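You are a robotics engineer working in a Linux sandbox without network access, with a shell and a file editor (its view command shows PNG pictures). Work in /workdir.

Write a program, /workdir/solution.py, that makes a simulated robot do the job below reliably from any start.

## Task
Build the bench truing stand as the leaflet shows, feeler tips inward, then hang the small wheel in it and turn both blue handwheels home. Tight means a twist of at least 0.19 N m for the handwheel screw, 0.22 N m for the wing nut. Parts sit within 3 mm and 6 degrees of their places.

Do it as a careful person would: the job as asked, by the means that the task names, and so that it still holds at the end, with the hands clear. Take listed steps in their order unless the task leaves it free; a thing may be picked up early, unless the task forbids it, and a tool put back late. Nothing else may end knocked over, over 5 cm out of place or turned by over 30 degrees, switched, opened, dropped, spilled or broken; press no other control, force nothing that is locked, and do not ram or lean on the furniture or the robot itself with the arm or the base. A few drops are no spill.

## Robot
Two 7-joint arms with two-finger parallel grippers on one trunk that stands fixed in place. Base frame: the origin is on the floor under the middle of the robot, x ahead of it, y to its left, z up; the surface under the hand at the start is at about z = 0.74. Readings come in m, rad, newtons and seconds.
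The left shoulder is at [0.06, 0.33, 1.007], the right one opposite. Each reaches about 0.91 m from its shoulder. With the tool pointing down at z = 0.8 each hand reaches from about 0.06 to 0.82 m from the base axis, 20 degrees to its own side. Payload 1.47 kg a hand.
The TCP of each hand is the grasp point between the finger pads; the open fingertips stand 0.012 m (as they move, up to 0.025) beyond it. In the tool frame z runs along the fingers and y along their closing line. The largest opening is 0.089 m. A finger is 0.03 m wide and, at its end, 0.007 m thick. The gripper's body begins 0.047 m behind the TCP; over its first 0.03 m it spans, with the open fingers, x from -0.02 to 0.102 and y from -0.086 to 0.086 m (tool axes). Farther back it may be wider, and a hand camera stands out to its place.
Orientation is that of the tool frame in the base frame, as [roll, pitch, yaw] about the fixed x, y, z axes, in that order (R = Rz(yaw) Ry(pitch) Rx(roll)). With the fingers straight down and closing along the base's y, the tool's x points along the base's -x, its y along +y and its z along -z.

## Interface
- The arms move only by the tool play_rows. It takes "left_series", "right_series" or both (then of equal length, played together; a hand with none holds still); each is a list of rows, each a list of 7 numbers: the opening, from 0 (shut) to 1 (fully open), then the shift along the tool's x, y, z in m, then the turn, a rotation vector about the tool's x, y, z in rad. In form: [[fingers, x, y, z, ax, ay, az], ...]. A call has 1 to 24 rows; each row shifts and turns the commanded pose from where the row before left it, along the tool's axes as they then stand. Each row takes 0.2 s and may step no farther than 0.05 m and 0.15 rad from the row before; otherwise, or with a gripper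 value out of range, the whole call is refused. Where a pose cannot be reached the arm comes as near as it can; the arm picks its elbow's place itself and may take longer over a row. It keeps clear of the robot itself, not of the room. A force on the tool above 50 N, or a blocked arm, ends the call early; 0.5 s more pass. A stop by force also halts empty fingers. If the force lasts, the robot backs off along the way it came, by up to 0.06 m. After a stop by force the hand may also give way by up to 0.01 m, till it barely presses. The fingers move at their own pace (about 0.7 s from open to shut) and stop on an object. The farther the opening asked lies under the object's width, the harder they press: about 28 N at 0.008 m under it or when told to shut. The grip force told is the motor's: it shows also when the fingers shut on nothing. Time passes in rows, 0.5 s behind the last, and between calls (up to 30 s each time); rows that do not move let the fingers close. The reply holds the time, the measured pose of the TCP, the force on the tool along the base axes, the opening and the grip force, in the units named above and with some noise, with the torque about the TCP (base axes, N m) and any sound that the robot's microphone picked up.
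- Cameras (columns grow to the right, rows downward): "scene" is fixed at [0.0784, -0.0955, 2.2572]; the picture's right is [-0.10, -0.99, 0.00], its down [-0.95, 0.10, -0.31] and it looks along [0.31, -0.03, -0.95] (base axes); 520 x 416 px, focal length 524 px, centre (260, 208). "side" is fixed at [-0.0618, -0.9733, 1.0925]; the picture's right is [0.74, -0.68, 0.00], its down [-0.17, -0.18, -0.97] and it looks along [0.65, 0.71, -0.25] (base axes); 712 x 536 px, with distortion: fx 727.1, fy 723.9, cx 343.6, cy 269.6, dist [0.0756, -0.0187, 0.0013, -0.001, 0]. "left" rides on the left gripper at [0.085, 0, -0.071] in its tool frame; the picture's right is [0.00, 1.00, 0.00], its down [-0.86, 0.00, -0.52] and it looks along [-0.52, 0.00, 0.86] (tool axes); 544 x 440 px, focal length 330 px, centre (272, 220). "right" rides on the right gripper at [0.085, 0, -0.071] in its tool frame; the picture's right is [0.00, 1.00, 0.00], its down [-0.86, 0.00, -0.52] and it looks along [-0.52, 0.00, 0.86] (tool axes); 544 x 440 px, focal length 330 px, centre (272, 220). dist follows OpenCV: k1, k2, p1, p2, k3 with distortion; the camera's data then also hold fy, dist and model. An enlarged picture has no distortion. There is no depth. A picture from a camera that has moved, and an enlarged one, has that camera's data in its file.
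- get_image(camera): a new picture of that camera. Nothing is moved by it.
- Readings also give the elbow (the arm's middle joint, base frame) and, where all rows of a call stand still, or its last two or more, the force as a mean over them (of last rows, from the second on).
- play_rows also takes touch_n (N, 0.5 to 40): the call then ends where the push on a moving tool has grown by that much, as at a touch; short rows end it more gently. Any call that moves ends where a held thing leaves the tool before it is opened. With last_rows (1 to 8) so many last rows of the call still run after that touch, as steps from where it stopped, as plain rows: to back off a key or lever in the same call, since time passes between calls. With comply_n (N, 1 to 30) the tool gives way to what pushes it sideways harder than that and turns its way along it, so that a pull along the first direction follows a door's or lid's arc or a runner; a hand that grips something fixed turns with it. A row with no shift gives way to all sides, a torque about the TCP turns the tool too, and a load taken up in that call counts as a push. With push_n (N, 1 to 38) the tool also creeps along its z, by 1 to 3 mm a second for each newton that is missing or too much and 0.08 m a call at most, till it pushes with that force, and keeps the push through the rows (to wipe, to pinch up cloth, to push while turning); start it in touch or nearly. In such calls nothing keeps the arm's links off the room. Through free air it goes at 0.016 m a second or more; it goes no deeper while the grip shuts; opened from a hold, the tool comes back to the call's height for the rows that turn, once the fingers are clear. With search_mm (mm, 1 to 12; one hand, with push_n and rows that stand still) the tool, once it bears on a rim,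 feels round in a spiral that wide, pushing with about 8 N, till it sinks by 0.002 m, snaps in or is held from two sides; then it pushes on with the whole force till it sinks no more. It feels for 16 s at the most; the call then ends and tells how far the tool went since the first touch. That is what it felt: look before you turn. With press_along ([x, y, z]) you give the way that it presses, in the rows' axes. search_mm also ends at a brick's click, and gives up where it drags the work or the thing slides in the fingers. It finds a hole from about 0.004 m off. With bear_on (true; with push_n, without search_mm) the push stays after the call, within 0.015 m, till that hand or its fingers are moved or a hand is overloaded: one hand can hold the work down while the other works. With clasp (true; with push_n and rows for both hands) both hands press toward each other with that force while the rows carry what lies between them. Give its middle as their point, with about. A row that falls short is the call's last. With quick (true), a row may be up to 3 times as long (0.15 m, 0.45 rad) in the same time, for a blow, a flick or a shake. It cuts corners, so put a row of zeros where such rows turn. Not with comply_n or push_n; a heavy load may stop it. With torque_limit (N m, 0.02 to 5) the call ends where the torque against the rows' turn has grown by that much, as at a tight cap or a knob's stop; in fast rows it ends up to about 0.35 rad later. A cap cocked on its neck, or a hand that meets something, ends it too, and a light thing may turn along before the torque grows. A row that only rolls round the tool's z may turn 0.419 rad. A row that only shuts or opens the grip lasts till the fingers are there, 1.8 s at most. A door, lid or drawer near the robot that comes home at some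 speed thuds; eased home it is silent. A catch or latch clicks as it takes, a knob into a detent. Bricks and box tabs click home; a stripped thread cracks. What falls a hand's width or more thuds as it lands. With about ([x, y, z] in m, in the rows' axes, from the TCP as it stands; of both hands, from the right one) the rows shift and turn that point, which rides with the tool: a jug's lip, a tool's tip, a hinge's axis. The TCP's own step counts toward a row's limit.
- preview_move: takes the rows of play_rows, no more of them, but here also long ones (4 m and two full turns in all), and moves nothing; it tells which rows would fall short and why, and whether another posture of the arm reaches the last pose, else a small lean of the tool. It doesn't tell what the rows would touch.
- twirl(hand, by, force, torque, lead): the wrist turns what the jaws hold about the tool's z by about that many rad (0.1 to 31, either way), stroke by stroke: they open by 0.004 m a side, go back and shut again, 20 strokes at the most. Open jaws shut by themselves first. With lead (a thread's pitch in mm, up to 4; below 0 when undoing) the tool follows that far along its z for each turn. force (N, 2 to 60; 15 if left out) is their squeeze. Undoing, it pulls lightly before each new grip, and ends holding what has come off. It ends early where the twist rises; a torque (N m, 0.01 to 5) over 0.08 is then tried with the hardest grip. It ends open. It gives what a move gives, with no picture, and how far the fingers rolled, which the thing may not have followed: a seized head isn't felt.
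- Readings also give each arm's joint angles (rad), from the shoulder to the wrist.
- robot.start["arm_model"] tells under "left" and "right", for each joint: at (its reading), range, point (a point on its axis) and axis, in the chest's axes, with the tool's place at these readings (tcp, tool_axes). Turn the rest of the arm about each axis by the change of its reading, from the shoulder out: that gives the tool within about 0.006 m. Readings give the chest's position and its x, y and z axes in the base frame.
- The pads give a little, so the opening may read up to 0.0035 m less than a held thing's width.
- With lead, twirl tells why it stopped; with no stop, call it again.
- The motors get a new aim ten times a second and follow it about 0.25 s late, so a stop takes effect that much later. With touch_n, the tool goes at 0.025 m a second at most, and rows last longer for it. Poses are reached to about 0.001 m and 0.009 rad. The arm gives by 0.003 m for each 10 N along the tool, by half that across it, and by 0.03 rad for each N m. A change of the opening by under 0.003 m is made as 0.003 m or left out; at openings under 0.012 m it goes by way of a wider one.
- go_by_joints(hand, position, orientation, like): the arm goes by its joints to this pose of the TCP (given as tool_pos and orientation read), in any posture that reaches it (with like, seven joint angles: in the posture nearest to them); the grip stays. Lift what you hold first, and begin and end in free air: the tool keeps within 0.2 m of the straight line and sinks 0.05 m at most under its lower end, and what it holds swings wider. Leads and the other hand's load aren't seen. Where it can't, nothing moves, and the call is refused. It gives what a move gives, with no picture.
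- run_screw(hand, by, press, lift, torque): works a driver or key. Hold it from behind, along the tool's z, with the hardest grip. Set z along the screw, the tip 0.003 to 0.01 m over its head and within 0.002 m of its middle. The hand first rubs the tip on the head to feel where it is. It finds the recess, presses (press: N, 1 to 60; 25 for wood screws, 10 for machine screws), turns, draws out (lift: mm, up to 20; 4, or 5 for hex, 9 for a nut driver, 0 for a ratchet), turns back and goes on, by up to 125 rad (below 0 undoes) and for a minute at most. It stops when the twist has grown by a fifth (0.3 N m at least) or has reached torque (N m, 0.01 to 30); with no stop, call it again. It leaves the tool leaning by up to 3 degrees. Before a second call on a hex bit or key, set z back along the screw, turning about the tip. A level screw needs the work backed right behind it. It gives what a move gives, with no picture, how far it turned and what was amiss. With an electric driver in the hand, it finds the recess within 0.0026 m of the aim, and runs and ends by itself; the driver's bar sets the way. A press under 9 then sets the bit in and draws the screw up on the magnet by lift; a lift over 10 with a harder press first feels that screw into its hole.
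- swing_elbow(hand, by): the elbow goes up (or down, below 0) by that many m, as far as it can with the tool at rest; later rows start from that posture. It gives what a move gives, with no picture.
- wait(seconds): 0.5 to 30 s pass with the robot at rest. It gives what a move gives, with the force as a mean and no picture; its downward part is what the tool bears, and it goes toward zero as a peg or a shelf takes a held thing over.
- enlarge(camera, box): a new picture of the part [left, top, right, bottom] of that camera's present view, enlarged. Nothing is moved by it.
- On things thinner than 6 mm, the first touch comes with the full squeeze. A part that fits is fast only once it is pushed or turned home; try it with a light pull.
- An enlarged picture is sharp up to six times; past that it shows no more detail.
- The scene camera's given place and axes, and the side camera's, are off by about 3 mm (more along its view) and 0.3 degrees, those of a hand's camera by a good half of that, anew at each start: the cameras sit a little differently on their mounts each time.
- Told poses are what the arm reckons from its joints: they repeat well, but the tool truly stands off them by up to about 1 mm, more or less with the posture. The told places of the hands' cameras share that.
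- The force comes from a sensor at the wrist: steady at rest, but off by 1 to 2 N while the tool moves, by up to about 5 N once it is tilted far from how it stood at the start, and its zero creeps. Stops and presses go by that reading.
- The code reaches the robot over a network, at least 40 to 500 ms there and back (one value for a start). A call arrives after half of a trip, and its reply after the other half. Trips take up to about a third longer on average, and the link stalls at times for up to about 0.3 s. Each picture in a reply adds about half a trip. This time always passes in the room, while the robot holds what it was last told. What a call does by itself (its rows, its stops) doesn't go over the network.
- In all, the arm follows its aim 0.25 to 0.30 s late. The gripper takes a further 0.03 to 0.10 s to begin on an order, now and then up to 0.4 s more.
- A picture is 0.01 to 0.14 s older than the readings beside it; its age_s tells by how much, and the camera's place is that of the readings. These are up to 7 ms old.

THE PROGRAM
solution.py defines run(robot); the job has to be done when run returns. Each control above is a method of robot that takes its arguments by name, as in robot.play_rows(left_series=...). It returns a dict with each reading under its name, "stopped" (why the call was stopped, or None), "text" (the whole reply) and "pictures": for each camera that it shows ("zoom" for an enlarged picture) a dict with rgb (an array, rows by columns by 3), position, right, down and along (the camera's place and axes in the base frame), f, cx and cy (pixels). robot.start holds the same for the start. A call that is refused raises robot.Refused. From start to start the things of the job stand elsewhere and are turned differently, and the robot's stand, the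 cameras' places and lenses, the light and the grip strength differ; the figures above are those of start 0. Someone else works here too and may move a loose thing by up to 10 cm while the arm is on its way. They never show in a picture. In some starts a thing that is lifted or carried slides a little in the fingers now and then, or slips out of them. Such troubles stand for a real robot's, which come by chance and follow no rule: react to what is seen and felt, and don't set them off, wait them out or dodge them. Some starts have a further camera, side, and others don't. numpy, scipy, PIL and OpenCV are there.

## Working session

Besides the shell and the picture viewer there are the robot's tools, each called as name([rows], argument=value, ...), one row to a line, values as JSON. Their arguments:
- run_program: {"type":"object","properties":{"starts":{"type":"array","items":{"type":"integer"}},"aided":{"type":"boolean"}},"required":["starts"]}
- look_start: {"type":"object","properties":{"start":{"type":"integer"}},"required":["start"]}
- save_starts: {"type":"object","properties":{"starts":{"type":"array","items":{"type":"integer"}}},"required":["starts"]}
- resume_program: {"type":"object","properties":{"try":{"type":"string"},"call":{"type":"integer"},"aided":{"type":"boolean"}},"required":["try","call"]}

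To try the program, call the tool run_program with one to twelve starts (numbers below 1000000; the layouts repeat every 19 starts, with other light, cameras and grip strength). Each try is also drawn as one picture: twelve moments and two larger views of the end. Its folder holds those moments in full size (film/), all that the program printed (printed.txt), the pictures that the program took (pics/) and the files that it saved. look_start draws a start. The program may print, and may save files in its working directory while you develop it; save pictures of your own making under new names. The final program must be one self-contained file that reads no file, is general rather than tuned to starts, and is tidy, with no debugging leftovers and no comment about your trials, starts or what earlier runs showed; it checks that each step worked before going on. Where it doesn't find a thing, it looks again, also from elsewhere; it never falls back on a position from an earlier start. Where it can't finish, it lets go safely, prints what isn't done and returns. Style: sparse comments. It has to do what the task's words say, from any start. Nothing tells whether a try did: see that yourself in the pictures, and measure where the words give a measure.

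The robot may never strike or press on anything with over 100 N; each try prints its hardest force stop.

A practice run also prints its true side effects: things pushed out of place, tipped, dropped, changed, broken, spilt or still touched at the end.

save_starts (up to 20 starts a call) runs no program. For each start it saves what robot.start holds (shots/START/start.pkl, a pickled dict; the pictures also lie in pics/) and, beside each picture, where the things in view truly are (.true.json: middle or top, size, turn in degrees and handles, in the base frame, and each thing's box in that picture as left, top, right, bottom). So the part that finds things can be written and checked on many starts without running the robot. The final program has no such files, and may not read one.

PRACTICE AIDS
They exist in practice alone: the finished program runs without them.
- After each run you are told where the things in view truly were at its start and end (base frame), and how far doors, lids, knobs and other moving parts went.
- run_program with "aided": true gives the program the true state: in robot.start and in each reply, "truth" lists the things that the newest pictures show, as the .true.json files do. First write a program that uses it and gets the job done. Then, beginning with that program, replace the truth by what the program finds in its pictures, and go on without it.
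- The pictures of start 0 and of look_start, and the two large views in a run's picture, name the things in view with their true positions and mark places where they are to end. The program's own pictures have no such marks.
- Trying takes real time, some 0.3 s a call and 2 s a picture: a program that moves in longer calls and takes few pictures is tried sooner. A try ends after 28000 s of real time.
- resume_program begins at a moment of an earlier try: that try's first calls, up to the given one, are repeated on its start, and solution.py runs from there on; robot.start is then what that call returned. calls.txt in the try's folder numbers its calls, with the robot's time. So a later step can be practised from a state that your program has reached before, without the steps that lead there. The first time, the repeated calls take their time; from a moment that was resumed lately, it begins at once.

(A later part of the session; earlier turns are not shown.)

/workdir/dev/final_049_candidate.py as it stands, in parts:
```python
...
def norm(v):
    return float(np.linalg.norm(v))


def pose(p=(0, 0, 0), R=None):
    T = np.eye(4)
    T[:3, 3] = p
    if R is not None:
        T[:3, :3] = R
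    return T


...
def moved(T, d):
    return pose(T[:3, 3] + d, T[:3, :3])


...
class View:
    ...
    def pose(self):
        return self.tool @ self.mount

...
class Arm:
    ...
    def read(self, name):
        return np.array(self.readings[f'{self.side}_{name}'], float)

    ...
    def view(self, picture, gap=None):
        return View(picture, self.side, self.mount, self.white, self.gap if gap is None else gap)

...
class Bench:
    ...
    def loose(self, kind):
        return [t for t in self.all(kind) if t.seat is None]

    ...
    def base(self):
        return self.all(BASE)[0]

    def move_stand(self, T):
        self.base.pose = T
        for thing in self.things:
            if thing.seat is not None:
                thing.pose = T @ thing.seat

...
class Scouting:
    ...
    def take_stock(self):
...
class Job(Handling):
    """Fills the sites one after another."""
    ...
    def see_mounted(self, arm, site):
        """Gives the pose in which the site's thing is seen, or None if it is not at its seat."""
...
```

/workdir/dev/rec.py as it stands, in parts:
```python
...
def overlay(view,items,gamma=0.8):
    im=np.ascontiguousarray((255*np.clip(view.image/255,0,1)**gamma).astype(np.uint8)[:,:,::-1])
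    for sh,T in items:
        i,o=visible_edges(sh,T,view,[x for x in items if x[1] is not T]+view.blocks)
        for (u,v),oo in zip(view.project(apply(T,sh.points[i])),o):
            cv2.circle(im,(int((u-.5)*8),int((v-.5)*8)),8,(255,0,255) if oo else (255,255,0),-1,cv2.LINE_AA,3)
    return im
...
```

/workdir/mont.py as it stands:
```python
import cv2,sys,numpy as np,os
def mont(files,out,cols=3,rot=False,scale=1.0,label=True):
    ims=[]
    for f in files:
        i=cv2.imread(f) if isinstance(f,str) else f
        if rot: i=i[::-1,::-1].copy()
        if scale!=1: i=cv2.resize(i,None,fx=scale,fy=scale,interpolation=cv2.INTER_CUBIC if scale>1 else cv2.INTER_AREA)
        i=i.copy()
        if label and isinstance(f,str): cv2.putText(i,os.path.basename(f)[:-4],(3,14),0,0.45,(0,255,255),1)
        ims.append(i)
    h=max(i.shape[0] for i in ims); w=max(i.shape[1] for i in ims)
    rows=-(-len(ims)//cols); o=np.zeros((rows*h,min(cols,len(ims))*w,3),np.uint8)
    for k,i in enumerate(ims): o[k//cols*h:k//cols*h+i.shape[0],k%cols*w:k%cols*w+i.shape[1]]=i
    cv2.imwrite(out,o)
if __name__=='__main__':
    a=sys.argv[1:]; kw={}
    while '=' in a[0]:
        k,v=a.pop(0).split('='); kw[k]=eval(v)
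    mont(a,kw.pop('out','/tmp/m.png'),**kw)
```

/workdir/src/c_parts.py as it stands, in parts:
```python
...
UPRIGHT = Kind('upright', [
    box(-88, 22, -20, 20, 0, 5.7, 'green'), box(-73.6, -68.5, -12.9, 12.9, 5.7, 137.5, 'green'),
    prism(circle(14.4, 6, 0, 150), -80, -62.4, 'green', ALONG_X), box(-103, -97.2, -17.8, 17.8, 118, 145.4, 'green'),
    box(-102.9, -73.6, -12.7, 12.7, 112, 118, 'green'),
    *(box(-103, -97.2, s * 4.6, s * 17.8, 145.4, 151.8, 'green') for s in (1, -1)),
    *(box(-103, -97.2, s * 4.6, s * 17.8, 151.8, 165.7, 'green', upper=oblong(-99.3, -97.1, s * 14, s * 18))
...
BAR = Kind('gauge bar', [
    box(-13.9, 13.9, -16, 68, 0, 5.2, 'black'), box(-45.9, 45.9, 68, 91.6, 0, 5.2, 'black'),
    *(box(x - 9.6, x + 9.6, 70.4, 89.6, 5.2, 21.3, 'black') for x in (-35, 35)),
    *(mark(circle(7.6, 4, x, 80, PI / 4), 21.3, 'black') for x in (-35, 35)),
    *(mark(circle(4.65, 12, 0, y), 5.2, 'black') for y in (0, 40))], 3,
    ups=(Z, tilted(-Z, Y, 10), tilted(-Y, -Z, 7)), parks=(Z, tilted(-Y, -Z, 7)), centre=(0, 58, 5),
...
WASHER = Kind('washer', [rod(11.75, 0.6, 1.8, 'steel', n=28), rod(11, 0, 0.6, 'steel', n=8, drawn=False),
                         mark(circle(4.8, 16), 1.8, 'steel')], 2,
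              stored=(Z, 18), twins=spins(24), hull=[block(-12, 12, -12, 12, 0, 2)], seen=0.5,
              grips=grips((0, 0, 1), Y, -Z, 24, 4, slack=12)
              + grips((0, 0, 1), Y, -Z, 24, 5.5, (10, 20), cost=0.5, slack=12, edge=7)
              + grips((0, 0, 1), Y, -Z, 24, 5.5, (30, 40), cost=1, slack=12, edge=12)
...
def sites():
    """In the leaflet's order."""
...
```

View /tmp/m.png

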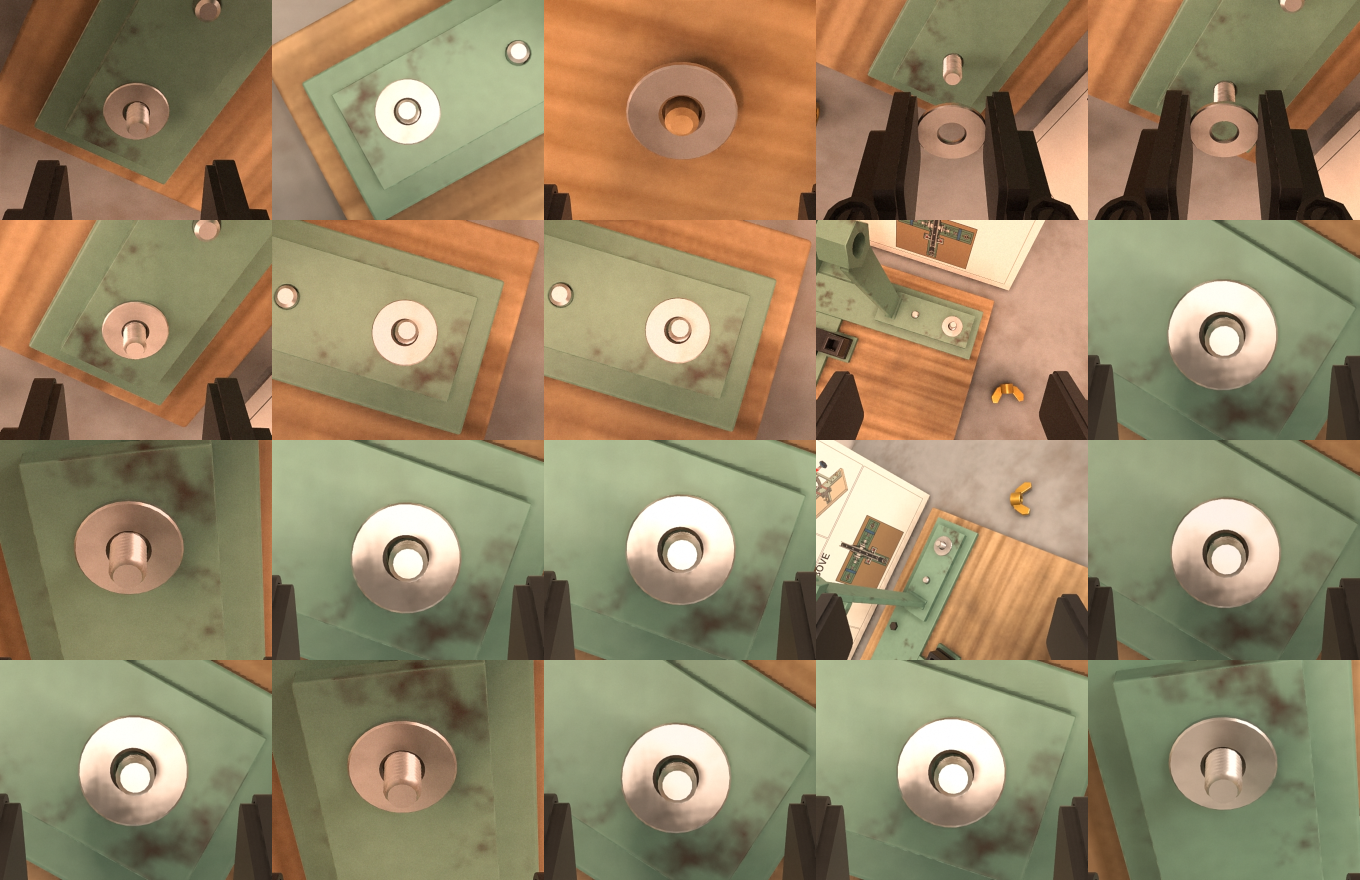

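```bash
cd /workdir && cat runs/051_start197/pics/188_zoom.json; echo; cat runs/051_start197/pics/003_right.json; echo; grep -n "class View" -A48 src/d_vision.py; grep -n "    def view" -A28 src/f_arm.py; grep -n "class Site" -A42 src/*.py | cut -d- -f3- | cut -c1-170; grep -n "^WASHER" -A8 src/c_parts.py; grep -n "def fit_kind" -A14 src/*.py | cut -d- -f3-
```

```text
{"position": [0.4578, -0.1308, 0.9154], "right": [0.8618, 0.507, 0.0115], "down": [0.4305, -0.7434, 0.5119], "along": [0.2681, -0.4363, -0.859], "f": 924.4, "cx": 273.4, "cy": 221.4, "age_s": 0.035}
{"position": [0.4005, -0.5004, 1.1996], "right": [-0.4326, -0.9008, -0.0388], "down": [-0.9016, 0.432, 0.023], "along": [-0.0039, 0.0449, -0.999], "f": 329.8, "cx": 272.0, "cy": 220.0, "age_s": 0.041}
4:class View:
5-    """A picture from a hand's camera."""
6-
7-    def __init__(self, picture, side, mount, white, gap):
8-        self.side, self.tool, self.mount, self.gap = side, camera_of(picture) @ inv(MOUNT), mount, gap
9-        self.f, self.centre = float(picture['f']), np.array([picture['cx'], picture['cy']], float)
10-        self.image = cv2.GaussianBlur(np.asarray(picture['rgb'], np.float32), (0, 0), 0.6) / np.float32(white)
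11-        self.size = np.array(self.image.shape[1::-1])
12-        self.maps = {}
13-
14-    @property
15-    def pose(self):
16-        return self.tool @ self.mount
17-
18-    @property
19-    def blocks(self):
20-        return [(shape, self.tool @ at) for shape, at in fingers(self.gap, FINGER_ROOM)]
21-
22-    @property
23-    def eye(self):
24-        return self.pose[:3, 3]
25-
26-    def project(self, P):
27-        Q = (np.asarray(P, float) - self.eye) @ self.pose[:3, :3]
28-        return self.centre + self.f * Q[..., :2] / np.maximum(Q[..., 2:], 1.0)
29-
30-    def scale(self, p):
31-        return self.f / max(np.dot(p - self.eye, self.pose[:3, 2]), 20.0)
32-
33-    def on_plane(self, uv, z):
34-        uv = np.asarray(uv, float)
35-        ray = np.concatenate([(uv - self.centre) / self.f, np.ones(uv.shape[:-1] + (1,))], -1) @ self.pose[:3, :3].T
36-        return self.eye + ray * (z - self.eye[2]) / np.minimum(ray[..., 2:], -1e-3)
37-
38-    def inside(self, uv, margin=0):
39-        return np.all((uv >= margin) & (uv <= self.size - margin), axis=-1)
40-
41-    def shows(self, p, margin=0):
42-        return np.dot(p - self.eye, self.pose[:3, 2]) > 40 and self.inside(self.project(p), margin * self.scale(p))
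43-
44-    def likeness(self, colour):
45-        if colour not in self.maps:
46-            self.maps[colour] = colour_map(self.image, colour)
47-        return self.maps[colour]
48-
49-
50-def camera_of(picture):
51-    axes = np.column_stack([picture['right'], picture['down'], picture['along']])
52-    return pose(1000 * np.asarray(picture['position']), Rotation.from_matrix(axes).as_matrix())
318:    def view(self, picture, gap=None):
319-        return View(picture, self.side, self.mount, self.white, self.gap if gap is None else gap)
320-
321-    def look(self, point=None, span=0.0):
322-        """A picture; with a point, enlarged so that it shows about `span` round it."""
323-        if point is None:
324-            return self.view(self.picture())
325-        q, lens = apply(inv(self.pose @ self.mount), point), self.lens
326-        size, scale = np.array(lens['rgb'].shape[1::-1]), lens['f'] / max(q[2], 1)
327-        half = size / 2 * np.clip(2 * span * scale / size[1], 1 / 6, 1)
328-        middle = np.clip((lens['cx'], lens['cy']) + scale * q[:2], half, size - half)
329-        part = np.r_[middle - half, middle + half].round().astype(int).tolist()
330-        return self.view(self.robot.enlarge(camera=self.side, box=part)['pictures']['zoom'])
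src/c_parts.py:198:class Site:
    """A place on the base. The thing goes in against `axis` and first meets its mate `entry` before its seat.

    It is pushed up to `beyond` past the seat, may stop `short` of it, and falls by `drop` when it is let go. The camera
    watches `span` round the thing's point `focus`; once it is mounted, the share `seen` of its outline has to show
    within `play` of the seat.
    """

    def __init__(self, kind, seat, entry, focus, span, axis=Z, beyond=3.5, short=None, drop=0.0, seen=0.3, play=4.0):
        self.kind, self.seat, self.entry, self.focus, self.span, self.axis = kind, seat, entry, focus, span, axis
        self.beyond, self.short, self.drop, self.seen, self.play = beyond, short or 0.4 * entry, drop, seen, play
        self.thing, self.done = None, False


def sites():
    """In the leaflet's order."""
    sides = level(-150, 60, PLATE, PI), level(150, 60, PLATE, 0)
    return [*(Site(UPRIGHT, T, 20, (-25, 0, -10), 65, seen=0.12) for T in sides),
            Site(BAR, shift(0, -80, PLATE), 20, (0, 30, -10), 70),
            *(Site(WASHER, shift(x, y, FOOT + 5), 9, (0, 0, -10), 40, beyond=1.5, short=1.5, drop=5, seen=0.4, play=2.5)
              for x, y in STUDS),
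            *(Site(NUT, shift(x, y, 44.5), 0, (0, 0, -5), 40, drop=3, play=7) for x, y in STUDS),
            *(Site(FEELER, level(x, 0, FOOT, yaw), 16, (0, 0, 15), 55) for x, yaw in ((-35, 0), (35, PI))),
            Site(WHEEL, frame((0, 60, PLATE + 150), X, Z), 22, (0, 0, 0), 95),
            *(Site(SCREW, T @ frame((-28.3, 0, 150), -X, Z), 28, (0, 0, 50), 55, T[:3, 0], 1.5, 4.5, play=7)
              for T in sides)]
135:WASHER = Kind('washer', [rod(11.75, 0.6, 1.8, 'steel', n=28), rod(11, 0, 0.6, 'steel', n=8, drawn=False),
136-                         mark(circle(4.8, 16), 1.8, 'steel')], 2,
137-              stored=(Z, 18), twins=spins(24), hull=[block(-12, 12, -12, 12, 0, 2)], seen=0.5,
138-              grips=grips((0, 0, 1), Y, -Z, 24, 4, slack=12)
139-              + grips((0, 0, 1), Y, -Z, 24, 5.5, (10, 20), cost=0.5, slack=12, edge=7)
140-              + grips((0, 0, 1), Y, -Z, 24, 5.5, (30, 40), cost=1, slack=12, edge=12)
141-              + [g for g in grips((0, 0, 1), Y, -Z, 24, 0.4, (30, 40), cost=4, slack=8, edge=15.3) if g.pose[2, 0] > 0])
142-
143-WING = np.array([(7, 2.5), (12, 4.2), (19.8, 14.1), (18.9, 20.7), (13.1, 21.65), (6.1, 11)])
src/d_wfit.py:76:def fit_kind(kind, guesses, views, spread, others, reaches, axes=None):
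    """The best fit from any of the guesses; the first of them is preferred."""
    fits = [fit([(kind.shape, np.eye(4))], T, views, spread, others, reaches, axes) for T in guesses]
    return max(fits, key=lambda c: c[1] + 0.1 * (c is fits[0]))


def grain_of(image):
    """The edges of a picture, as complex numbers with twice the angle of their normals."""
    light = np.log(image + 25)
    slope = cv2.Sobel(light, cv2.CV_32F, 1, 0) + 1j * cv2.Sobel(light, cv2.CV_32F, 0, 1)
    return np.sum(slope ** 2, 2) / (np.sum(np.abs(slope) ** 2, 2) + 0.15)


def shortlist(parts, T, guesses, view, others, blur, keep):
    """Of many poses near T, some unlike ones in which the parts' edges lie best on those of the picture."""
```

```bash
cd /workdir/dev && cat > t_197.py <<'EOF'
from lib import *
exec(open('/workdir/dev/rec.py').read(),globals())
D='/workdir/runs/051_start197/pics/'
def pic(n):
    f=glob.glob(D+n+'*.png')[0]; p=json.load(open(f[:-3]+'json')); p['rgb']=cv2.imread(f)[:,:,::-1].copy(); return p
class R:
    class Refused(Exception): pass
st=pickle.load(open('/workdir/shots/0/start.pkl','rb'))
r=R(); r.start={**st,'pictures':{'left':pic('000_left'),'right':pic('000_right')}}
job=Job(r); L,Rt=job.arms
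ov=[(Rt,pic('003')),(L,pic('007')),(L,pic('009')),(L,pic('012')),(Rt,pic('014')),(Rt,pic('017')),(Rt,pic('019'))]
job.overview=lambda s: ov
job.take_stock()
b=job.bench
for s,k in zip(job.sites[:4],(UPRIGHT,UPRIGHT,BAR,WASHER)):
    s.thing=b.loose(k)[0]; s.thing.seat=moved(s.seat,-s.drop*Z); s.done=True
b.move_stand(b.base.pose)
def look(arm,n,gap): 
    arm.look=lambda *a: arm.view(pic(n),gap)
import copy
out=[]
for si,seq in ((3,((L,'148',36),(L,'157',88))),(4,((Rt,'188',36),(Rt,'192',88),(Rt,'193',88)))):
    site=job.sites[si]
    if not site.thing: site.thing=b.loose(WASHER)[0]; site.thing.seat=moved(site.seat,-5*Z)
    for arm,n,gap in seq:
      for arm in (L,Rt):
        if norm(arm.chain.shoulder-1000*np.array(pic(n)['position']))>1e9: continue
        look(arm,n,gap); B=b.base.pose.copy()
        print('pic',n,arm.side); T=job.see_mounted(arm,site); print(' ->',T is not None)
        b.move_stand(B)
EOF
python3 t_197.py
```

```text
Traceback (most recent call last):
  File "/workdir/dev/t_197.py", line 13, in <module>
    job.take_stock()
    ~~~~~~~~~~~~~~^^
  File "/workdir/src/i_job.py", line 77, in take_stock
    bench.find_rest(views)
    ~~~~~~~~~~~~~~~^^^^^^^
  File "/workdir/src/g_bench.py", line 232, in find_rest
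    self.look_over(tray, views)
    ~~~~~~~~~~~~~~^^^^^^^^^^^^^
  File "/workdir/src/g_bench.py", line 227, in look_over
    note('pegs', np.array([c[0] for c in fits]))
    ^^^^
NameError: name 'note' is not defined. Did you mean: 'None'?
```

```bash
cd /workdir/dev && sed -i "s#^exec(open('/workdir/dev/rec.py').read(),globals())#import lib; exec(open('/workdir/dev/rec.py').read(),lib.__dict__)#" t_197.py && python3 t_197.py 2>&1 | cut -c1-200; grep -n "^def fit(" -A50 ../src/d_wfit.py
```

```text
[0 0s] pegs [0.89 0.88 0.84 0.04 0.03 0.03]
[0 0s] stock [] 793.11 [('bas', 441, -54, 763), ('lea', 656, -50, 873), ('tra', 523, -462, 754), ('gau', 326, -518, 751), ('upr', 539, 243, 823), ('upr', 549, -325, 823), ('fee', 431, -474, 785), ('fe
pic 148 left
[0 0s] stand 0.36 [ 1.73 -1.35  1.4 ] -0.12
[0 0s] mounted 0.72 1.30 0.00 [ 1.39 -1.07  2.73] 0.95
 -> True
pic 148 right
[0 0s] stand 0.42 [ 1.4   0.23 -1.18] -0.11
[0 0s] mounted 0.74 0.90 0.00 [ 1.3  -0.74  1.71] 1.04
 -> True
pic 157 left
[0 0s] stand 0.65 [ 0.56 -1.54 -0.69] -0.06
[0 0s] mounted 0.00 0.00 0.00 [0. 0. 0.] 0.00
 -> False
pic 157 right
[0 0s] stand 0.67 [ 0.68 -4.07 -1.7 ] -0.14
[0 0s] mounted 0.00 0.00 0.00 [0. 0. 0.] 0.00
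 -> False
pic 188 left
[0 0s] stand 0.44 [0.75 0.9  1.62] 0.10
[0 0s] mounted 0.73 0.94 0.00 [-0.62  1.13  1.97] 0.54
 -> True
pic 188 right
[0 0s] stand 0.44 [ 0.96 -0.43 -0.67] 0.09
[0 0s] mounted 0.74 0.25 0.00 [-0.06  0.26 -0.04] 0.13
 -> True
pic 192 left
[0 0s] stand 0.64 [-0.14  0.16 -0.96] -0.05
[0 0s] mounted 0.64 0.43 0.00 [ 0.1  -0.11  0.6 ] 0.08
 -> True
pic 192 right
[0 0s] stand 0.40 [ 1.38  0.16 -1.1 ] -0.02
[0 0s] mounted 0.39 1.94 0.00 [-1.56  0.77 -0.87] 0.02
 -> False
pic 193 left
[0 0s] stand 0.47 [-0.16  2.63  0.17] -0.01
[0 0s] mounted 0.70 1.70 0.00 [-0.89  1.32  0.61] 0.09
 -> True
pic 193 right
[0 0s] stand 0.58 [0.68 0.26 0.  ] -0.12
[0 0s] mounted 0.71 1.57 0.00 [-0.88  1.25  0.4 ] 0.18
 -> True
21:def fit(parts, T, views, spread, others=(), reaches=(3, 2, 1.3, 0.9, 0.6), axes=None):
22-    """Moves the parts, as one body at T, till their edges lie on those of the pictures.
23-
24-    `spread` tells how far it may plausibly shift along and turn about the axes of the pose `axes`.
25-    Gives the pose and the share of its outline that the pictures bear out.
26-    """
27-    axes = pose(apply(T @ parts[0][1], parts[0][0].middle)) if axes is None else axes
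28-    trust, gone, seen = 1 / np.square(spread), np.zeros(6), {}
29-    for number, reach in enumerate(reaches):
30-        H, b, outline = np.diag(trust), -trust * gone, np.array([0.0, 8.0])
31-        for (v, view), (k, (shape, offset)) in itertools.product(enumerate(views), enumerate(parts)):
32-            if number % 3 == 0:
33-                rest = [(s, T @ at) for s, at in parts[:k] + parts[k + 1:]]
34-                seen[v, k] = visible_edges(shape, T @ offset, view, [*others, *rest, *view.blocks])
35-            if len(seen[v, k][0]) > 3:
36-                P, slope, miss, sure, share = pulls(shape, T @ offset, view, seen[v, k], reach)
37-                J = levers(P, slope, axes)
38-                H, b, outline = H + J.T @ (J * sure[:, None]), b + J.T @ (sure * miss), outline + share
39-        step = np.linalg.solve(H, b)
40-        T = axes @ nudge(step) @ inv(axes) @ T
41-        axes, gone = moved(axes, axes[:3, :3] @ step[:3]), gone + step
42-    return T, outline[0] / outline[1]
43-
44-
45-def adjust(things, views, mounts):
46-    """Fits the cameras' seats on the hands, the level things' places and each view's stance to all pictures at once."""
47-    sides, seats = list(mounts), dict(mounts)
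48-    spread = [(1.7, 1.7, 2.5, 0.005, 0.005, 0.006)] * len(sides) + [(9, 9, 0.1, 0.002, 0.002, 0.1)] * len(things)
49-    trust = 1 / np.square(spread + [(0.5, 0.5, 0.5, 0.001, 0.001, 0.001)] * len(views))
50-    gone = np.zeros(trust.shape)
51-    for reach in (5, 3.5, 2.5, 1.5, 1, 0.8, 0.8):
52-        H, b = np.diag(trust.ravel()), -(trust * gone).ravel()
53-        placed = [(t.kind.shape, t.pose) for t in things]
54-        for v, view in enumerate(views, len(spread)):
55-            for k, (shape, T) in enumerate(placed + [(s, view.tool @ at) for s, at in fingers(view.gap)]):
56-                loose = k < len(placed)
57-                seen = visible_edges(shape, T, view, placed[:k] + placed[k + 1:] + view.blocks if loose else ())
58-                if len(seen[0]) > 3 and shape.colour != 'paper':
59-                    P, slope, miss, sure, _ = pulls(shape, T, view, seen, reach if loose else reach / 2.5)
60-                    J = np.zeros((len(P), *trust.shape))
61-                    J[:, sides.index(view.side)] = -levers(P, slope, view.pose)
62-                    if loose:
63-                        J[:, len(sides) + k] = levers(P, slope, pose(things[k].middle))
64-                        J[:, v] = -levers(P, slope, view.tool)
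65-                    J, sure = J.reshape(len(P), -1), sure * (1 if loose else 0.2)
66-                    H, b = H + J.T @ (J * sure[:, None]), b + J.T @ (sure * miss)
67-        gone += (steps := np.linalg.solve(H, b).reshape(-1, 6))
68-        seats = {side: seats[side] @ nudge(step) for side, step in zip(sides, steps)}
69-        for thing, step in zip(things, steps[len(sides):]):
70-            thing.pose = pose(thing.middle) @ nudge(step) @ pose(-thing.middle) @ thing.pose
71-        for view, step in zip(views, steps[len(spread):]):
```

```bash
cd /workdir && cp -r src dev/src_bak_051 && cat dev/ed.py && grep -n "def alike" -A8 src/c_parts.py && grep -n "def nearest" -A6 src/c_parts.py && grep -n "def circle" -A4 src/*.py && grep -n "def loose" -A4 src/g_bench.py && grep -n "def place" -A16 src/g_bench.py && grep -n "def move_stand" -A10 src/g_bench.py && grep -n "def shapes" -A8 src/g_bench.py && grep -n "    def search" -A48 src/g_bench.py
```

```text
def sub(p,*pairs):
    p='/workdir/src/'+p.replace('.py','')+'.py' if '/' not in p else p
    s=open(p).read()
    for a,b in pairs:
        assert s.count(a)==1,(p,a,s.count(a))
        s=s.replace(a,b)
    open(p,'w').write(s)
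35:    def alike(self, T, U, off, twist):
36-        core = pose(self.shape.core)
37-        return np.all(np.less(apart(self.nearest(T, U) @ core, U @ core), (off, twist)))
38-
39-    def resting(self, up):
40-        """Its pose on the plane z = 0, with that direction of its own upward."""
41-        T = inv(frame(self.shape.core, up, X if abs(unit(up)[0]) < 0.7 else Z))
42-        return moved(T, -apply(T, self.shape.corners)[:, 2].min() * Z)
43-
19:    def nearest(self, T, U):
20-        """That twin of the pose T which is turned most like U."""
21-        twins = T @ self.twins
22-        T = twins[np.argmax(np.sum(twins[:, :3, :3] * U[:3, :3], (1, 2)))]
23-        R = T[:3, :3].T @ U[:3, :3]
24-        return T @ turn(Z, np.arctan2(R[1, 0] - R[0, 1], R[0, 0] + R[1, 1])) if self.round else T
25-
src/b_shape.py:75:def circle(r, n, x=0.0, y=0.0, phase=0.0):
src/b_shape.py-76-    a = phase + np.arange(n) * 2 * PI / n
src/b_shape.py-77-    return np.c_[x + r * np.cos(a), y + r * np.sin(a)]
src/b_shape.py-78-
src/b_shape.py-79-
36:    def loose(self, kind):
37-        return [t for t in self.all(kind) if t.seat is None]
38-
39-    @property
40-    def base(self):
166:    def place(self, thing, T):
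167-        """Notes where a thing has been found, and so where that is which lies on it or under it."""
168-        kind, before = thing.kind, thing.pose
169-        if kind is BASE:
170-            self.move_stand(T)
171-        if kind is TRAY:
172-            T = min(T @ spins(2), key=lambda U: apart(U, before)[1])
173-            for other in self.loose(WASHER) + self.loose(FEELER):
174-                if np.all(np.abs(apply(inv(before), other.home[:3, 3])[:2]) < (110, 57)):
175-                    if other.at_home:
176-                        other.pose, other.known = T @ inv(before) @ other.pose, True
177-                    other.home = T @ inv(before) @ other.home
178-        if kind in HOLDERS and abs(T[2, 2]) < 0.1 and abs(T[2, 3] - TABLE - kind.rests[0][2, 3]) < 3:
179-            self.things = [t for t in self.things
180-                           if t.kind is not HOLDERS[kind] or norm((t.pose - thing.home)[:2, 3]) > 20]
181-            self.things.append(Thing(HOLDERS[kind], level(*T[:2, 3], TABLE, yaw_of(T[:3, 2]))))
182-            thing.home = T
43:    def move_stand(self, T):
44-        self.base.pose = T
45-        for thing in self.things:
46-            if thing.seat is not None:
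47-                thing.pose = T @ thing.seat
48-
49-    def shapes(self, *but):
50-        return [(t.kind.shape, t.pose) for t in self.things if t.known and t not in but]
51-
52-    def hull(self, *but):
53-        """Boxes round the things, the trunk, the bench top, and whatever has not been seen."""
49:    def shapes(self, *but):
50-        return [(t.kind.shape, t.pose) for t in self.things if t.known and t not in but]
51-
52-    def hull(self, *but):
53-        """Boxes round the things, the trunk, the bench top, and whatever has not been seen."""
54-        unseen = [block(self.back, 1500, -1500, 1500, 0, 2500), *self.bumps]
55-        if self.all(BASE) and not self.all(LEAFLET):
56-            unseen.append(pose(self.base.middle) @ block(150, 500, -320, 320, -30, 260))
57-        return np.concatenate([*(t.pose @ t.kind.hull for t in self.things if t.known and t not in but), TRUNK,
120:    def search(self, kind, views, *but, count=1, around=None, span=None, rests=None, least=None):
121-        """Poses at which the pictures show things of this kind, apart from the known ones; the clearest first."""
122-        rests, radius = rests or kind.rests, kind.shape.radius
123-        free = [open_part(view, self.shapes(*but), kind.shape.colour) for view in views]
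124-        if around is None:
125-            seeds = self.seeds(kind, views, free, apply(rests[0], kind.shape.core)[2])
126-        else:
127-            seeds = [(around, v) for v, view in enumerate(views) if view.shows(around, -0.5 * span)]
128-        guesses, tried, found, best = [], [], [], []
129-        span, known = span or 0.7 * radius + 6, [t.pose for t in self.all(kind) if t.known and t not in but]
130-
131-        def floor(p):
132-            return self.ground(np.r_[p[:2], TABLE + 35], *but) if kind.grips else TABLE
133-
134-        def contrast(T):
135-            return coverage(kind.shape, T, views, free) - coverage(kind.shape, T, views, free, about=True)
136-
137-        for p, v in seeds:
138-            near = p + span * np.array(list(itertools.product(np.linspace(-1, 1, 7), np.linspace(-1, 1, 7), [0])))
139-            levels = {round(floor(q)) for q in near}
140-            for z in levels:
141-                swept = sweep(kind, views[v], free[v], np.r_[p[:2], z], rests, span, keep=count + 1)
142-                guesses += [(score, T) for score, T in swept if abs(floor(apply(T, kind.centre)) - z) < 7]
143-        for _, T in sorted(guesses, key=lambda c: -c[0]):
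144-            if len(tried) < 3 + 3 * count and not any(kind.alike(T, U, 0.15 * radius + 2, 0.2) for U in tried):
145-                tried.append(T)
146-                found.append(self.refine(kind, T, views, *but, first=max(4, radius / 12)))
147-        for support, T in sorted(found, key=lambda c: -c[0] - 0.5 * contrast(c[1])):
148-            if len(best) < count and not any(kind.alike(T, U, 0.9 * radius, 4) for U in best):
149-                support, T = max((support, T), self.refine(kind, T, views, *but, first=max(3, radius / 15)),
150-                                 key=lambda c: c[0])
151-                if but and kind.grips and support < kind.seen + 0.25:
152-                    leaning = self.propped(kind, T, views, *but)
153-                    support, T = leaning if leaning[0] > max(support + 0.1, kind.seen + 0.05) else (support, T)
154-                coloured = kind.shape.colour not in VIVID or coverage(kind.shape, T, views, free) > 0.3
155-                new = not any(kind.alike(T, U, 0.25 * radius + 3, 4) for U in known)
156-                if support > (least or kind.seen) and coloured and new:
157-                    best.append(T)
158-        return best
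159-
160-    def add(self, kind, views, **how):
161-        missing = KIT[kind] - len(self.all(kind))
162-        for T in self.search(kind, views, count=missing, **how) if missing else ():
163-            self.things.append(Thing(kind, T))
164-            self.place(self.things[-1], T)
165-
166-    def place(self, thing, T):
167-        """Notes where a thing has been found, and so where that is which lies on it or under it."""
168-        kind, before = thing.kind, thing.pose
```

```bash
cd /workdir && ./mm 6 0.42 $(for n in 313 337 345 350 359 373 375 383 386 387 391 404 415 423 432 434; do echo 051_start197/pics/${n}_zoom.png; done) $(ls runs/051_start197/pics/*_zoom.png | sed 's#runs/##' | sort -t/ -k3 -n | awk -F'[/_]' '$4>434 && $4<560' | head -8); grep -h -E "leaning|washer is not at" runs/04[1-8]_start*/log.txt | cut -c1-140 | head -20
```

```text
['313_zoom.png', '337_zoom.png', '345_zoom.png', '350_zoom.png', '359_zoom.png', '373_zoom.png', '375_zoom.png', '383_zoom.png', '386_zoom.png', '387_zoom.png', '391_zoom.png', '404_zoom.png', '415_zoom.png', '423_zoom.png', '432_zoom.png', '434_zoom.png', '447_zoom.png', '450_zoom.png', '465_zoom.png', '467_zoom.png', '475_zoom.png', '484_zoom.png', '487_zoom.png', '489_zoom.png']
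[160 292s] leaning 0.41 [ 2.38 -2.64 10.01] [ 0.49 -0.69  0.54]
```

View /tmp/m.png

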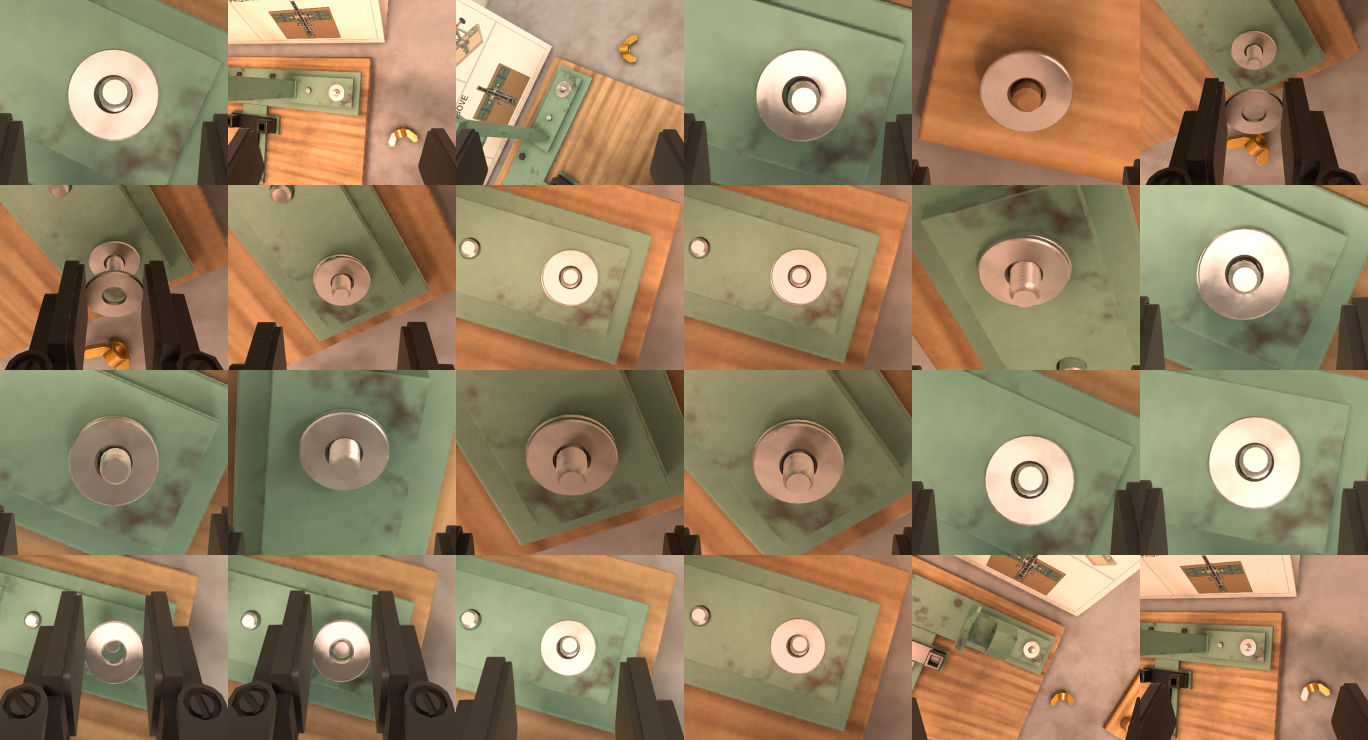

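```bash
cd /workdir/dev && python3 - <<'EOF'
s=open('t_197.py').read()
i=s.index('import copy')
open('t_197.py','w').write(s[:i]+'''
out=[]
def note2(*a,show=None):
    print(*['%.2f'%x if isinstance(x,(float,np.floating)) else x for x in a])
    if show: out.append(lib.overlay(*show))
lib.note=note2
for si,seq in ((3,((L,'148',36),(L,'157',88))),(4,((Rt,'188',36),(Rt,'192',88),(Rt,'193',88),(Rt,'386',88),(Rt,'387',88),(Rt,'467',88)))):
    site=job.sites[si]
    if not site.thing: site.thing=b.loose(WASHER)[0]; site.thing.seat=moved(site.seat,-5*Z)
    for arm,n,gap in seq:
        look(arm,n,gap)
        print('pic',n,arm.side,1000*np.array(pic(n)['position'])-site.thing.middle); T=job.see_mounted(arm,site); print(' ->',T is not None)
mont(out,'/tmp/m.png',cols=4,scale=0.7)
''')
EOF
python3 t_197.py | cut -c1-160; grep -n "^def visible_edges" -A32 ../src/d_vision.py;  grep -n "^def pulls" -A36 ../src/d_*.py | cut -d- -f3-
```

```text
[0 0s] pegs [0.89 0.88 0.84 0.04 0.03 0.03]
[0 0s] stock [] 793.11 [('bas', 441, -54, 763), ('lea', 656, -50, 873), ('tra', 523, -462, 754), ('gau', 326, -518, 751), ('upr', 539, 243, 823), ('upr', 549, -
pic 148 left [ 44.63 -74.5  141.71]
stand 0.36 [ 1.73 -1.35  1.4 ] -0.12
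mounted 0.72 1.30 0.00 [ 1.39 -1.07  2.73] 0.95
 -> True
pic 157 left [-86.16 -77.65  88.1 ]
stand 0.65 [-1.25 -0.22 -0.73] 0.09
mounted 0.00 0.00 0.00 [0. 0. 0.] 0.00
 -> False
pic 188 right [-100.3   308.8   156.51]
stand 0.44 [ 0.71  1.01 -0.81] 0.06
mounted 0.74 0.30 0.00 [-0.14  0.37  0.09] 0.13
 -> True
pic 192 right [-112.65  114.95  266.61]
stand 0.39 [ 0.38  0.71 -1.05] -0.04
mounted 0.39 1.99 0.00 [-1.6   0.78 -0.89] 0.02
 -> False
pic 193 right [-103.12 -296.77  428.25]
stand 0.58 [-0.68  0.12 -0.  ] -0.09
mounted 0.71 1.59 0.00 [-0.92  1.25  0.4 ] 0.18
 -> True
pic 386 right [-19.84  -0.57 249.5 ]
stand 0.50 [-0.42 -0.48 -0.1 ] -0.06
mounted 0.45 1.88 0.00 [0.01 0.21 4.7 ] 0.09
 -> True
pic 387 right [-19.42  -0.09 249.6 ]
stand 0.50 [-0.    0.01 -0.05] -0.01
mounted 0.62 1.76 0.00 [-0.    0.16  4.39] 0.13
 -> True
pic 467 right [ 13.89   4.69 156.55]
stand 0.22 [-0.06  0.81 -2.11] -0.01
mounted 0.38 5.45 0.00 [ 0.    0.81 13.61] 0.35
 -> False
105:def visible_edges(shape, T, view, others):
106-    """The edge points in view, and for each: 0 on a crease, 1 before the thing itself, 2 on its outline."""
107-    eye = apply(inv(T), view.eye)
108-    ray = eye - shape.points
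109-    ray /= np.linalg.norm(ray, axis=1)[:, None]
110-    f1, f2 = np.sum(ray * shape.n1, 1), np.sum(ray * shape.n2, 1)
111-    outline = f1 * f2 < 0
112-    crease = (np.minimum(f1, f2) > 0.1) & ~shape.smooth
113-    i = np.flatnonzero(outline | crease)
114-    i = i[view.inside(view.project(apply(T, shape.points[i])), 3)]
115-    out = shape.n1[i] + shape.n2[i]
116-    lifted = shape.points[i] + 0.5 * ray[i] + 0.15 * out / np.linalg.norm(out, axis=1)[:, None]
117-    shown = ~shape.hides(eye, lifted)
118-    i, lifted = i[shown], lifted[shown]
119-    for other, at in others:
120-        shown = ~other.hides(apply(inv(at), view.eye), apply(inv(at) @ T, lifted))
121-        i, lifted = i[shown], lifted[shown]
122-    behind = lifted - 2 * shape.radius * ray[i]
123-    return i, outline[i] * (2 - shape.hides(eye, behind + (lifted - shape.points[i])))
124-
125-
126-def match_edges(shape, T, view, i, outline, reach):
127-    """Looks across each edge for its picture: gives points, normals, offsets in pixels, strengths."""
128-    P = apply(T, shape.points[i])
129-    uv = view.project(P)
130-    along = view.project(P + 0.1 * shape.tangents[i] @ T[:3, :3].T) - uv
131-    stretch = np.linalg.norm(along, axis=1) + 1e-9
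132-    along /= stretch[:, None]
133-    normal = along[:, ::-1] * (1, -1)
134-    outward = view.project(P + 0.1 * (shape.n1[i] + shape.n2[i]) @ T[:3, :3].T) - uv
135-    normal *= np.where(np.sum(normal * outward, 1) < 0, -1, 1)[:, None]
136-    scale = view.scale(P.mean(0))
137-    sigma = max(reach * scale, 1.0)
../src/d_wfit.py:1:def pulls(shape, T, view, seen, reach):
    """Edge points, how their misses change as they move, the misses, their trust, and the outline found and due."""
    i, outline = seen
    P, normal, miss, strength, weight = match_edges(shape, T, view, i, outline, reach)
    scale = view.scale(P.mean(0))
    Q = (P - view.eye) @ view.pose[:3, :3]
    slope = view.f / Q[:, 2:] * np.c_[normal, -np.sum(normal * Q[:, :2], 1) / Q[:, 2]] @ view.pose[:3, :3].T
    sure = strength * weight / (1 + (miss / max(0.6 * reach * scale, 0.6)) ** 2) ** 2 / max(1, 0.24 * scale) ** 2
    due = weight * (outline == 2)
    return P, slope, miss, sure, np.array([np.sum((strength * due)[np.abs(miss) < max(1.2, 0.6 * scale)]), due.sum()])


def levers(P, slope, axes):
    return np.c_[slope @ axes[:3, :3], np.cross(P - axes[:3, 3], slope) @ axes[:3, :3]]


def nudge(step):
    return pose(step[:3]) @ turn(step[3:])


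def fit(parts, T, views, spread, others=(), reaches=(3, 2, 1.3, 0.9, 0.6), axes=None):
    """Moves the parts, as one body at T, till their edges lie on those of the pictures.

    `spread` tells how far it may plausibly shift along and turn about the axes of the pose `axes`.
    Gives the pose and the share of its outline that the pictures bear out.
    """
    axes = pose(apply(T @ parts[0][1], parts[0][0].middle)) if axes is None else axes
    trust, gone, seen = 1 / np.square(spread), np.zeros(6), {}
    for number, reach in enumerate(reaches):
        H, b, outline = np.diag(trust), -trust * gone, np.array([0.0, 8.0])
        for (v, view), (k, (shape, offset)) in itertools.product(enumerate(views), enumerate(parts)):
            if number % 3 == 0:
                rest = [(s, T @ at) for s, at in parts[:k] + parts[k + 1:]]
                seen[v, k] = visible_edges(shape, T @ offset, view, [*others, *rest, *view.blocks])
            if len(seen[v, k][0]) > 3:
                P, slope, miss, sure, share = pulls(shape, T @ offset, view, seen[v, k], reach)
                J = levers(P, slope, axes)
```

View /tmp/m.png

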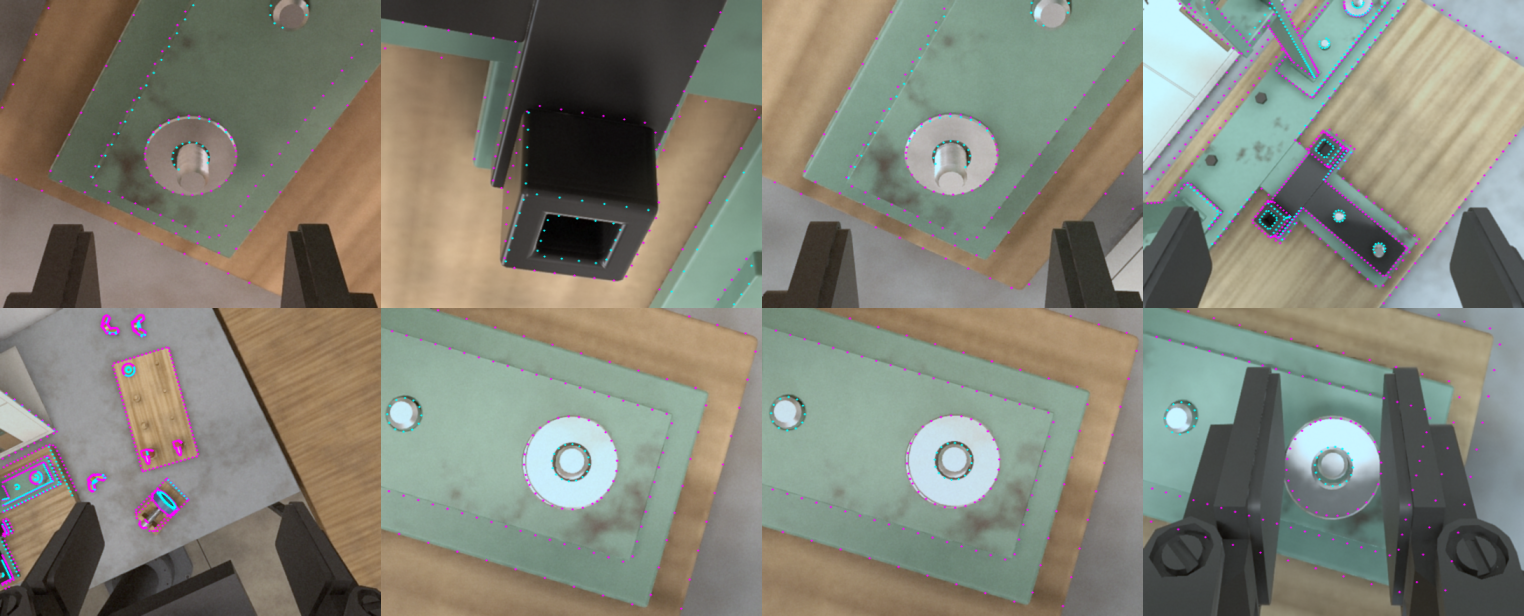

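```bash
cd /workdir/dev && python3 - <<'EOF'
s=open('t_197.py').read()
s=s.replace("f=glob.glob(D+n+'*.png')[0]","f,=glob.glob(D+n+('' if '_' in n else '_*')+'.png')")
open('t_197.py','w').write(s)
EOF
python3 t_197.py | cut -c1-160
```

```text
[0 0s] pegs [0.89 0.88 0.84 0.04 0.03 0.03]
[0 0s] stock [] 793.11 [('bas', 441, -54, 763), ('lea', 656, -50, 873), ('tra', 523, -462, 754), ('gau', 326, -518, 751), ('upr', 539, 243, 823), ('upr', 549, -
pic 148 left [ 44.63 -74.5  141.71]
stand 0.36 [ 1.73 -1.35  1.4 ] -0.12
mounted 0.72 1.30 0.00 [ 1.39 -1.07  2.73] 0.95
 -> True
pic 157 left [-19.96   2.05 247.7 ]
stand 0.54 [-1.59  1.68 -0.44] 0.14
mounted 0.40 0.65 0.00 [ 0.75  0.03 -1.45] 0.04
 -> True
pic 188 right [-100.3   308.8   156.51]
stand 0.44 [ 0.81 -0.8  -0.73] 0.09
mounted 0.75 0.26 0.00 [-0.1   0.28 -0.01] 0.16
 -> True
pic 192 right [-19.22   0.37 249.23]
stand 0.51 [-0.79  0.21 -0.17] -0.23
mounted 0.36 0.64 0.00 [-0.07  0.63 -0.03] 0.18
 -> False
pic 193 right [-18.53   0.15 248.67]
stand 0.51 [-0.06  0.   -0.18] -0.03
mounted 0.32 1.05 0.00 [-0.21  0.72  2.51] 0.05
 -> False
pic 386 right [-19.27  -0.05 249.68]
stand 0.50 [ 0.15  0.05 -0.1 ] 0.00
mounted 0.45 1.88 0.00 [0.01 0.21 4.69] 0.09
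 -> True
pic 387 right [-19.42  -0.09 249.6 ]
stand 0.50 [-0.    0.01 -0.04] -0.01
mounted 0.62 1.75 0.00 [0.   0.16 4.38] 0.13
 -> True
pic 467 right [ 13.89   4.69 156.54]
stand 0.22 [-0.06  0.81 -2.1 ] -0.01
mounted 0.38 5.45 0.00 [ 0.    0.82 13.61] 0.35
 -> False
```

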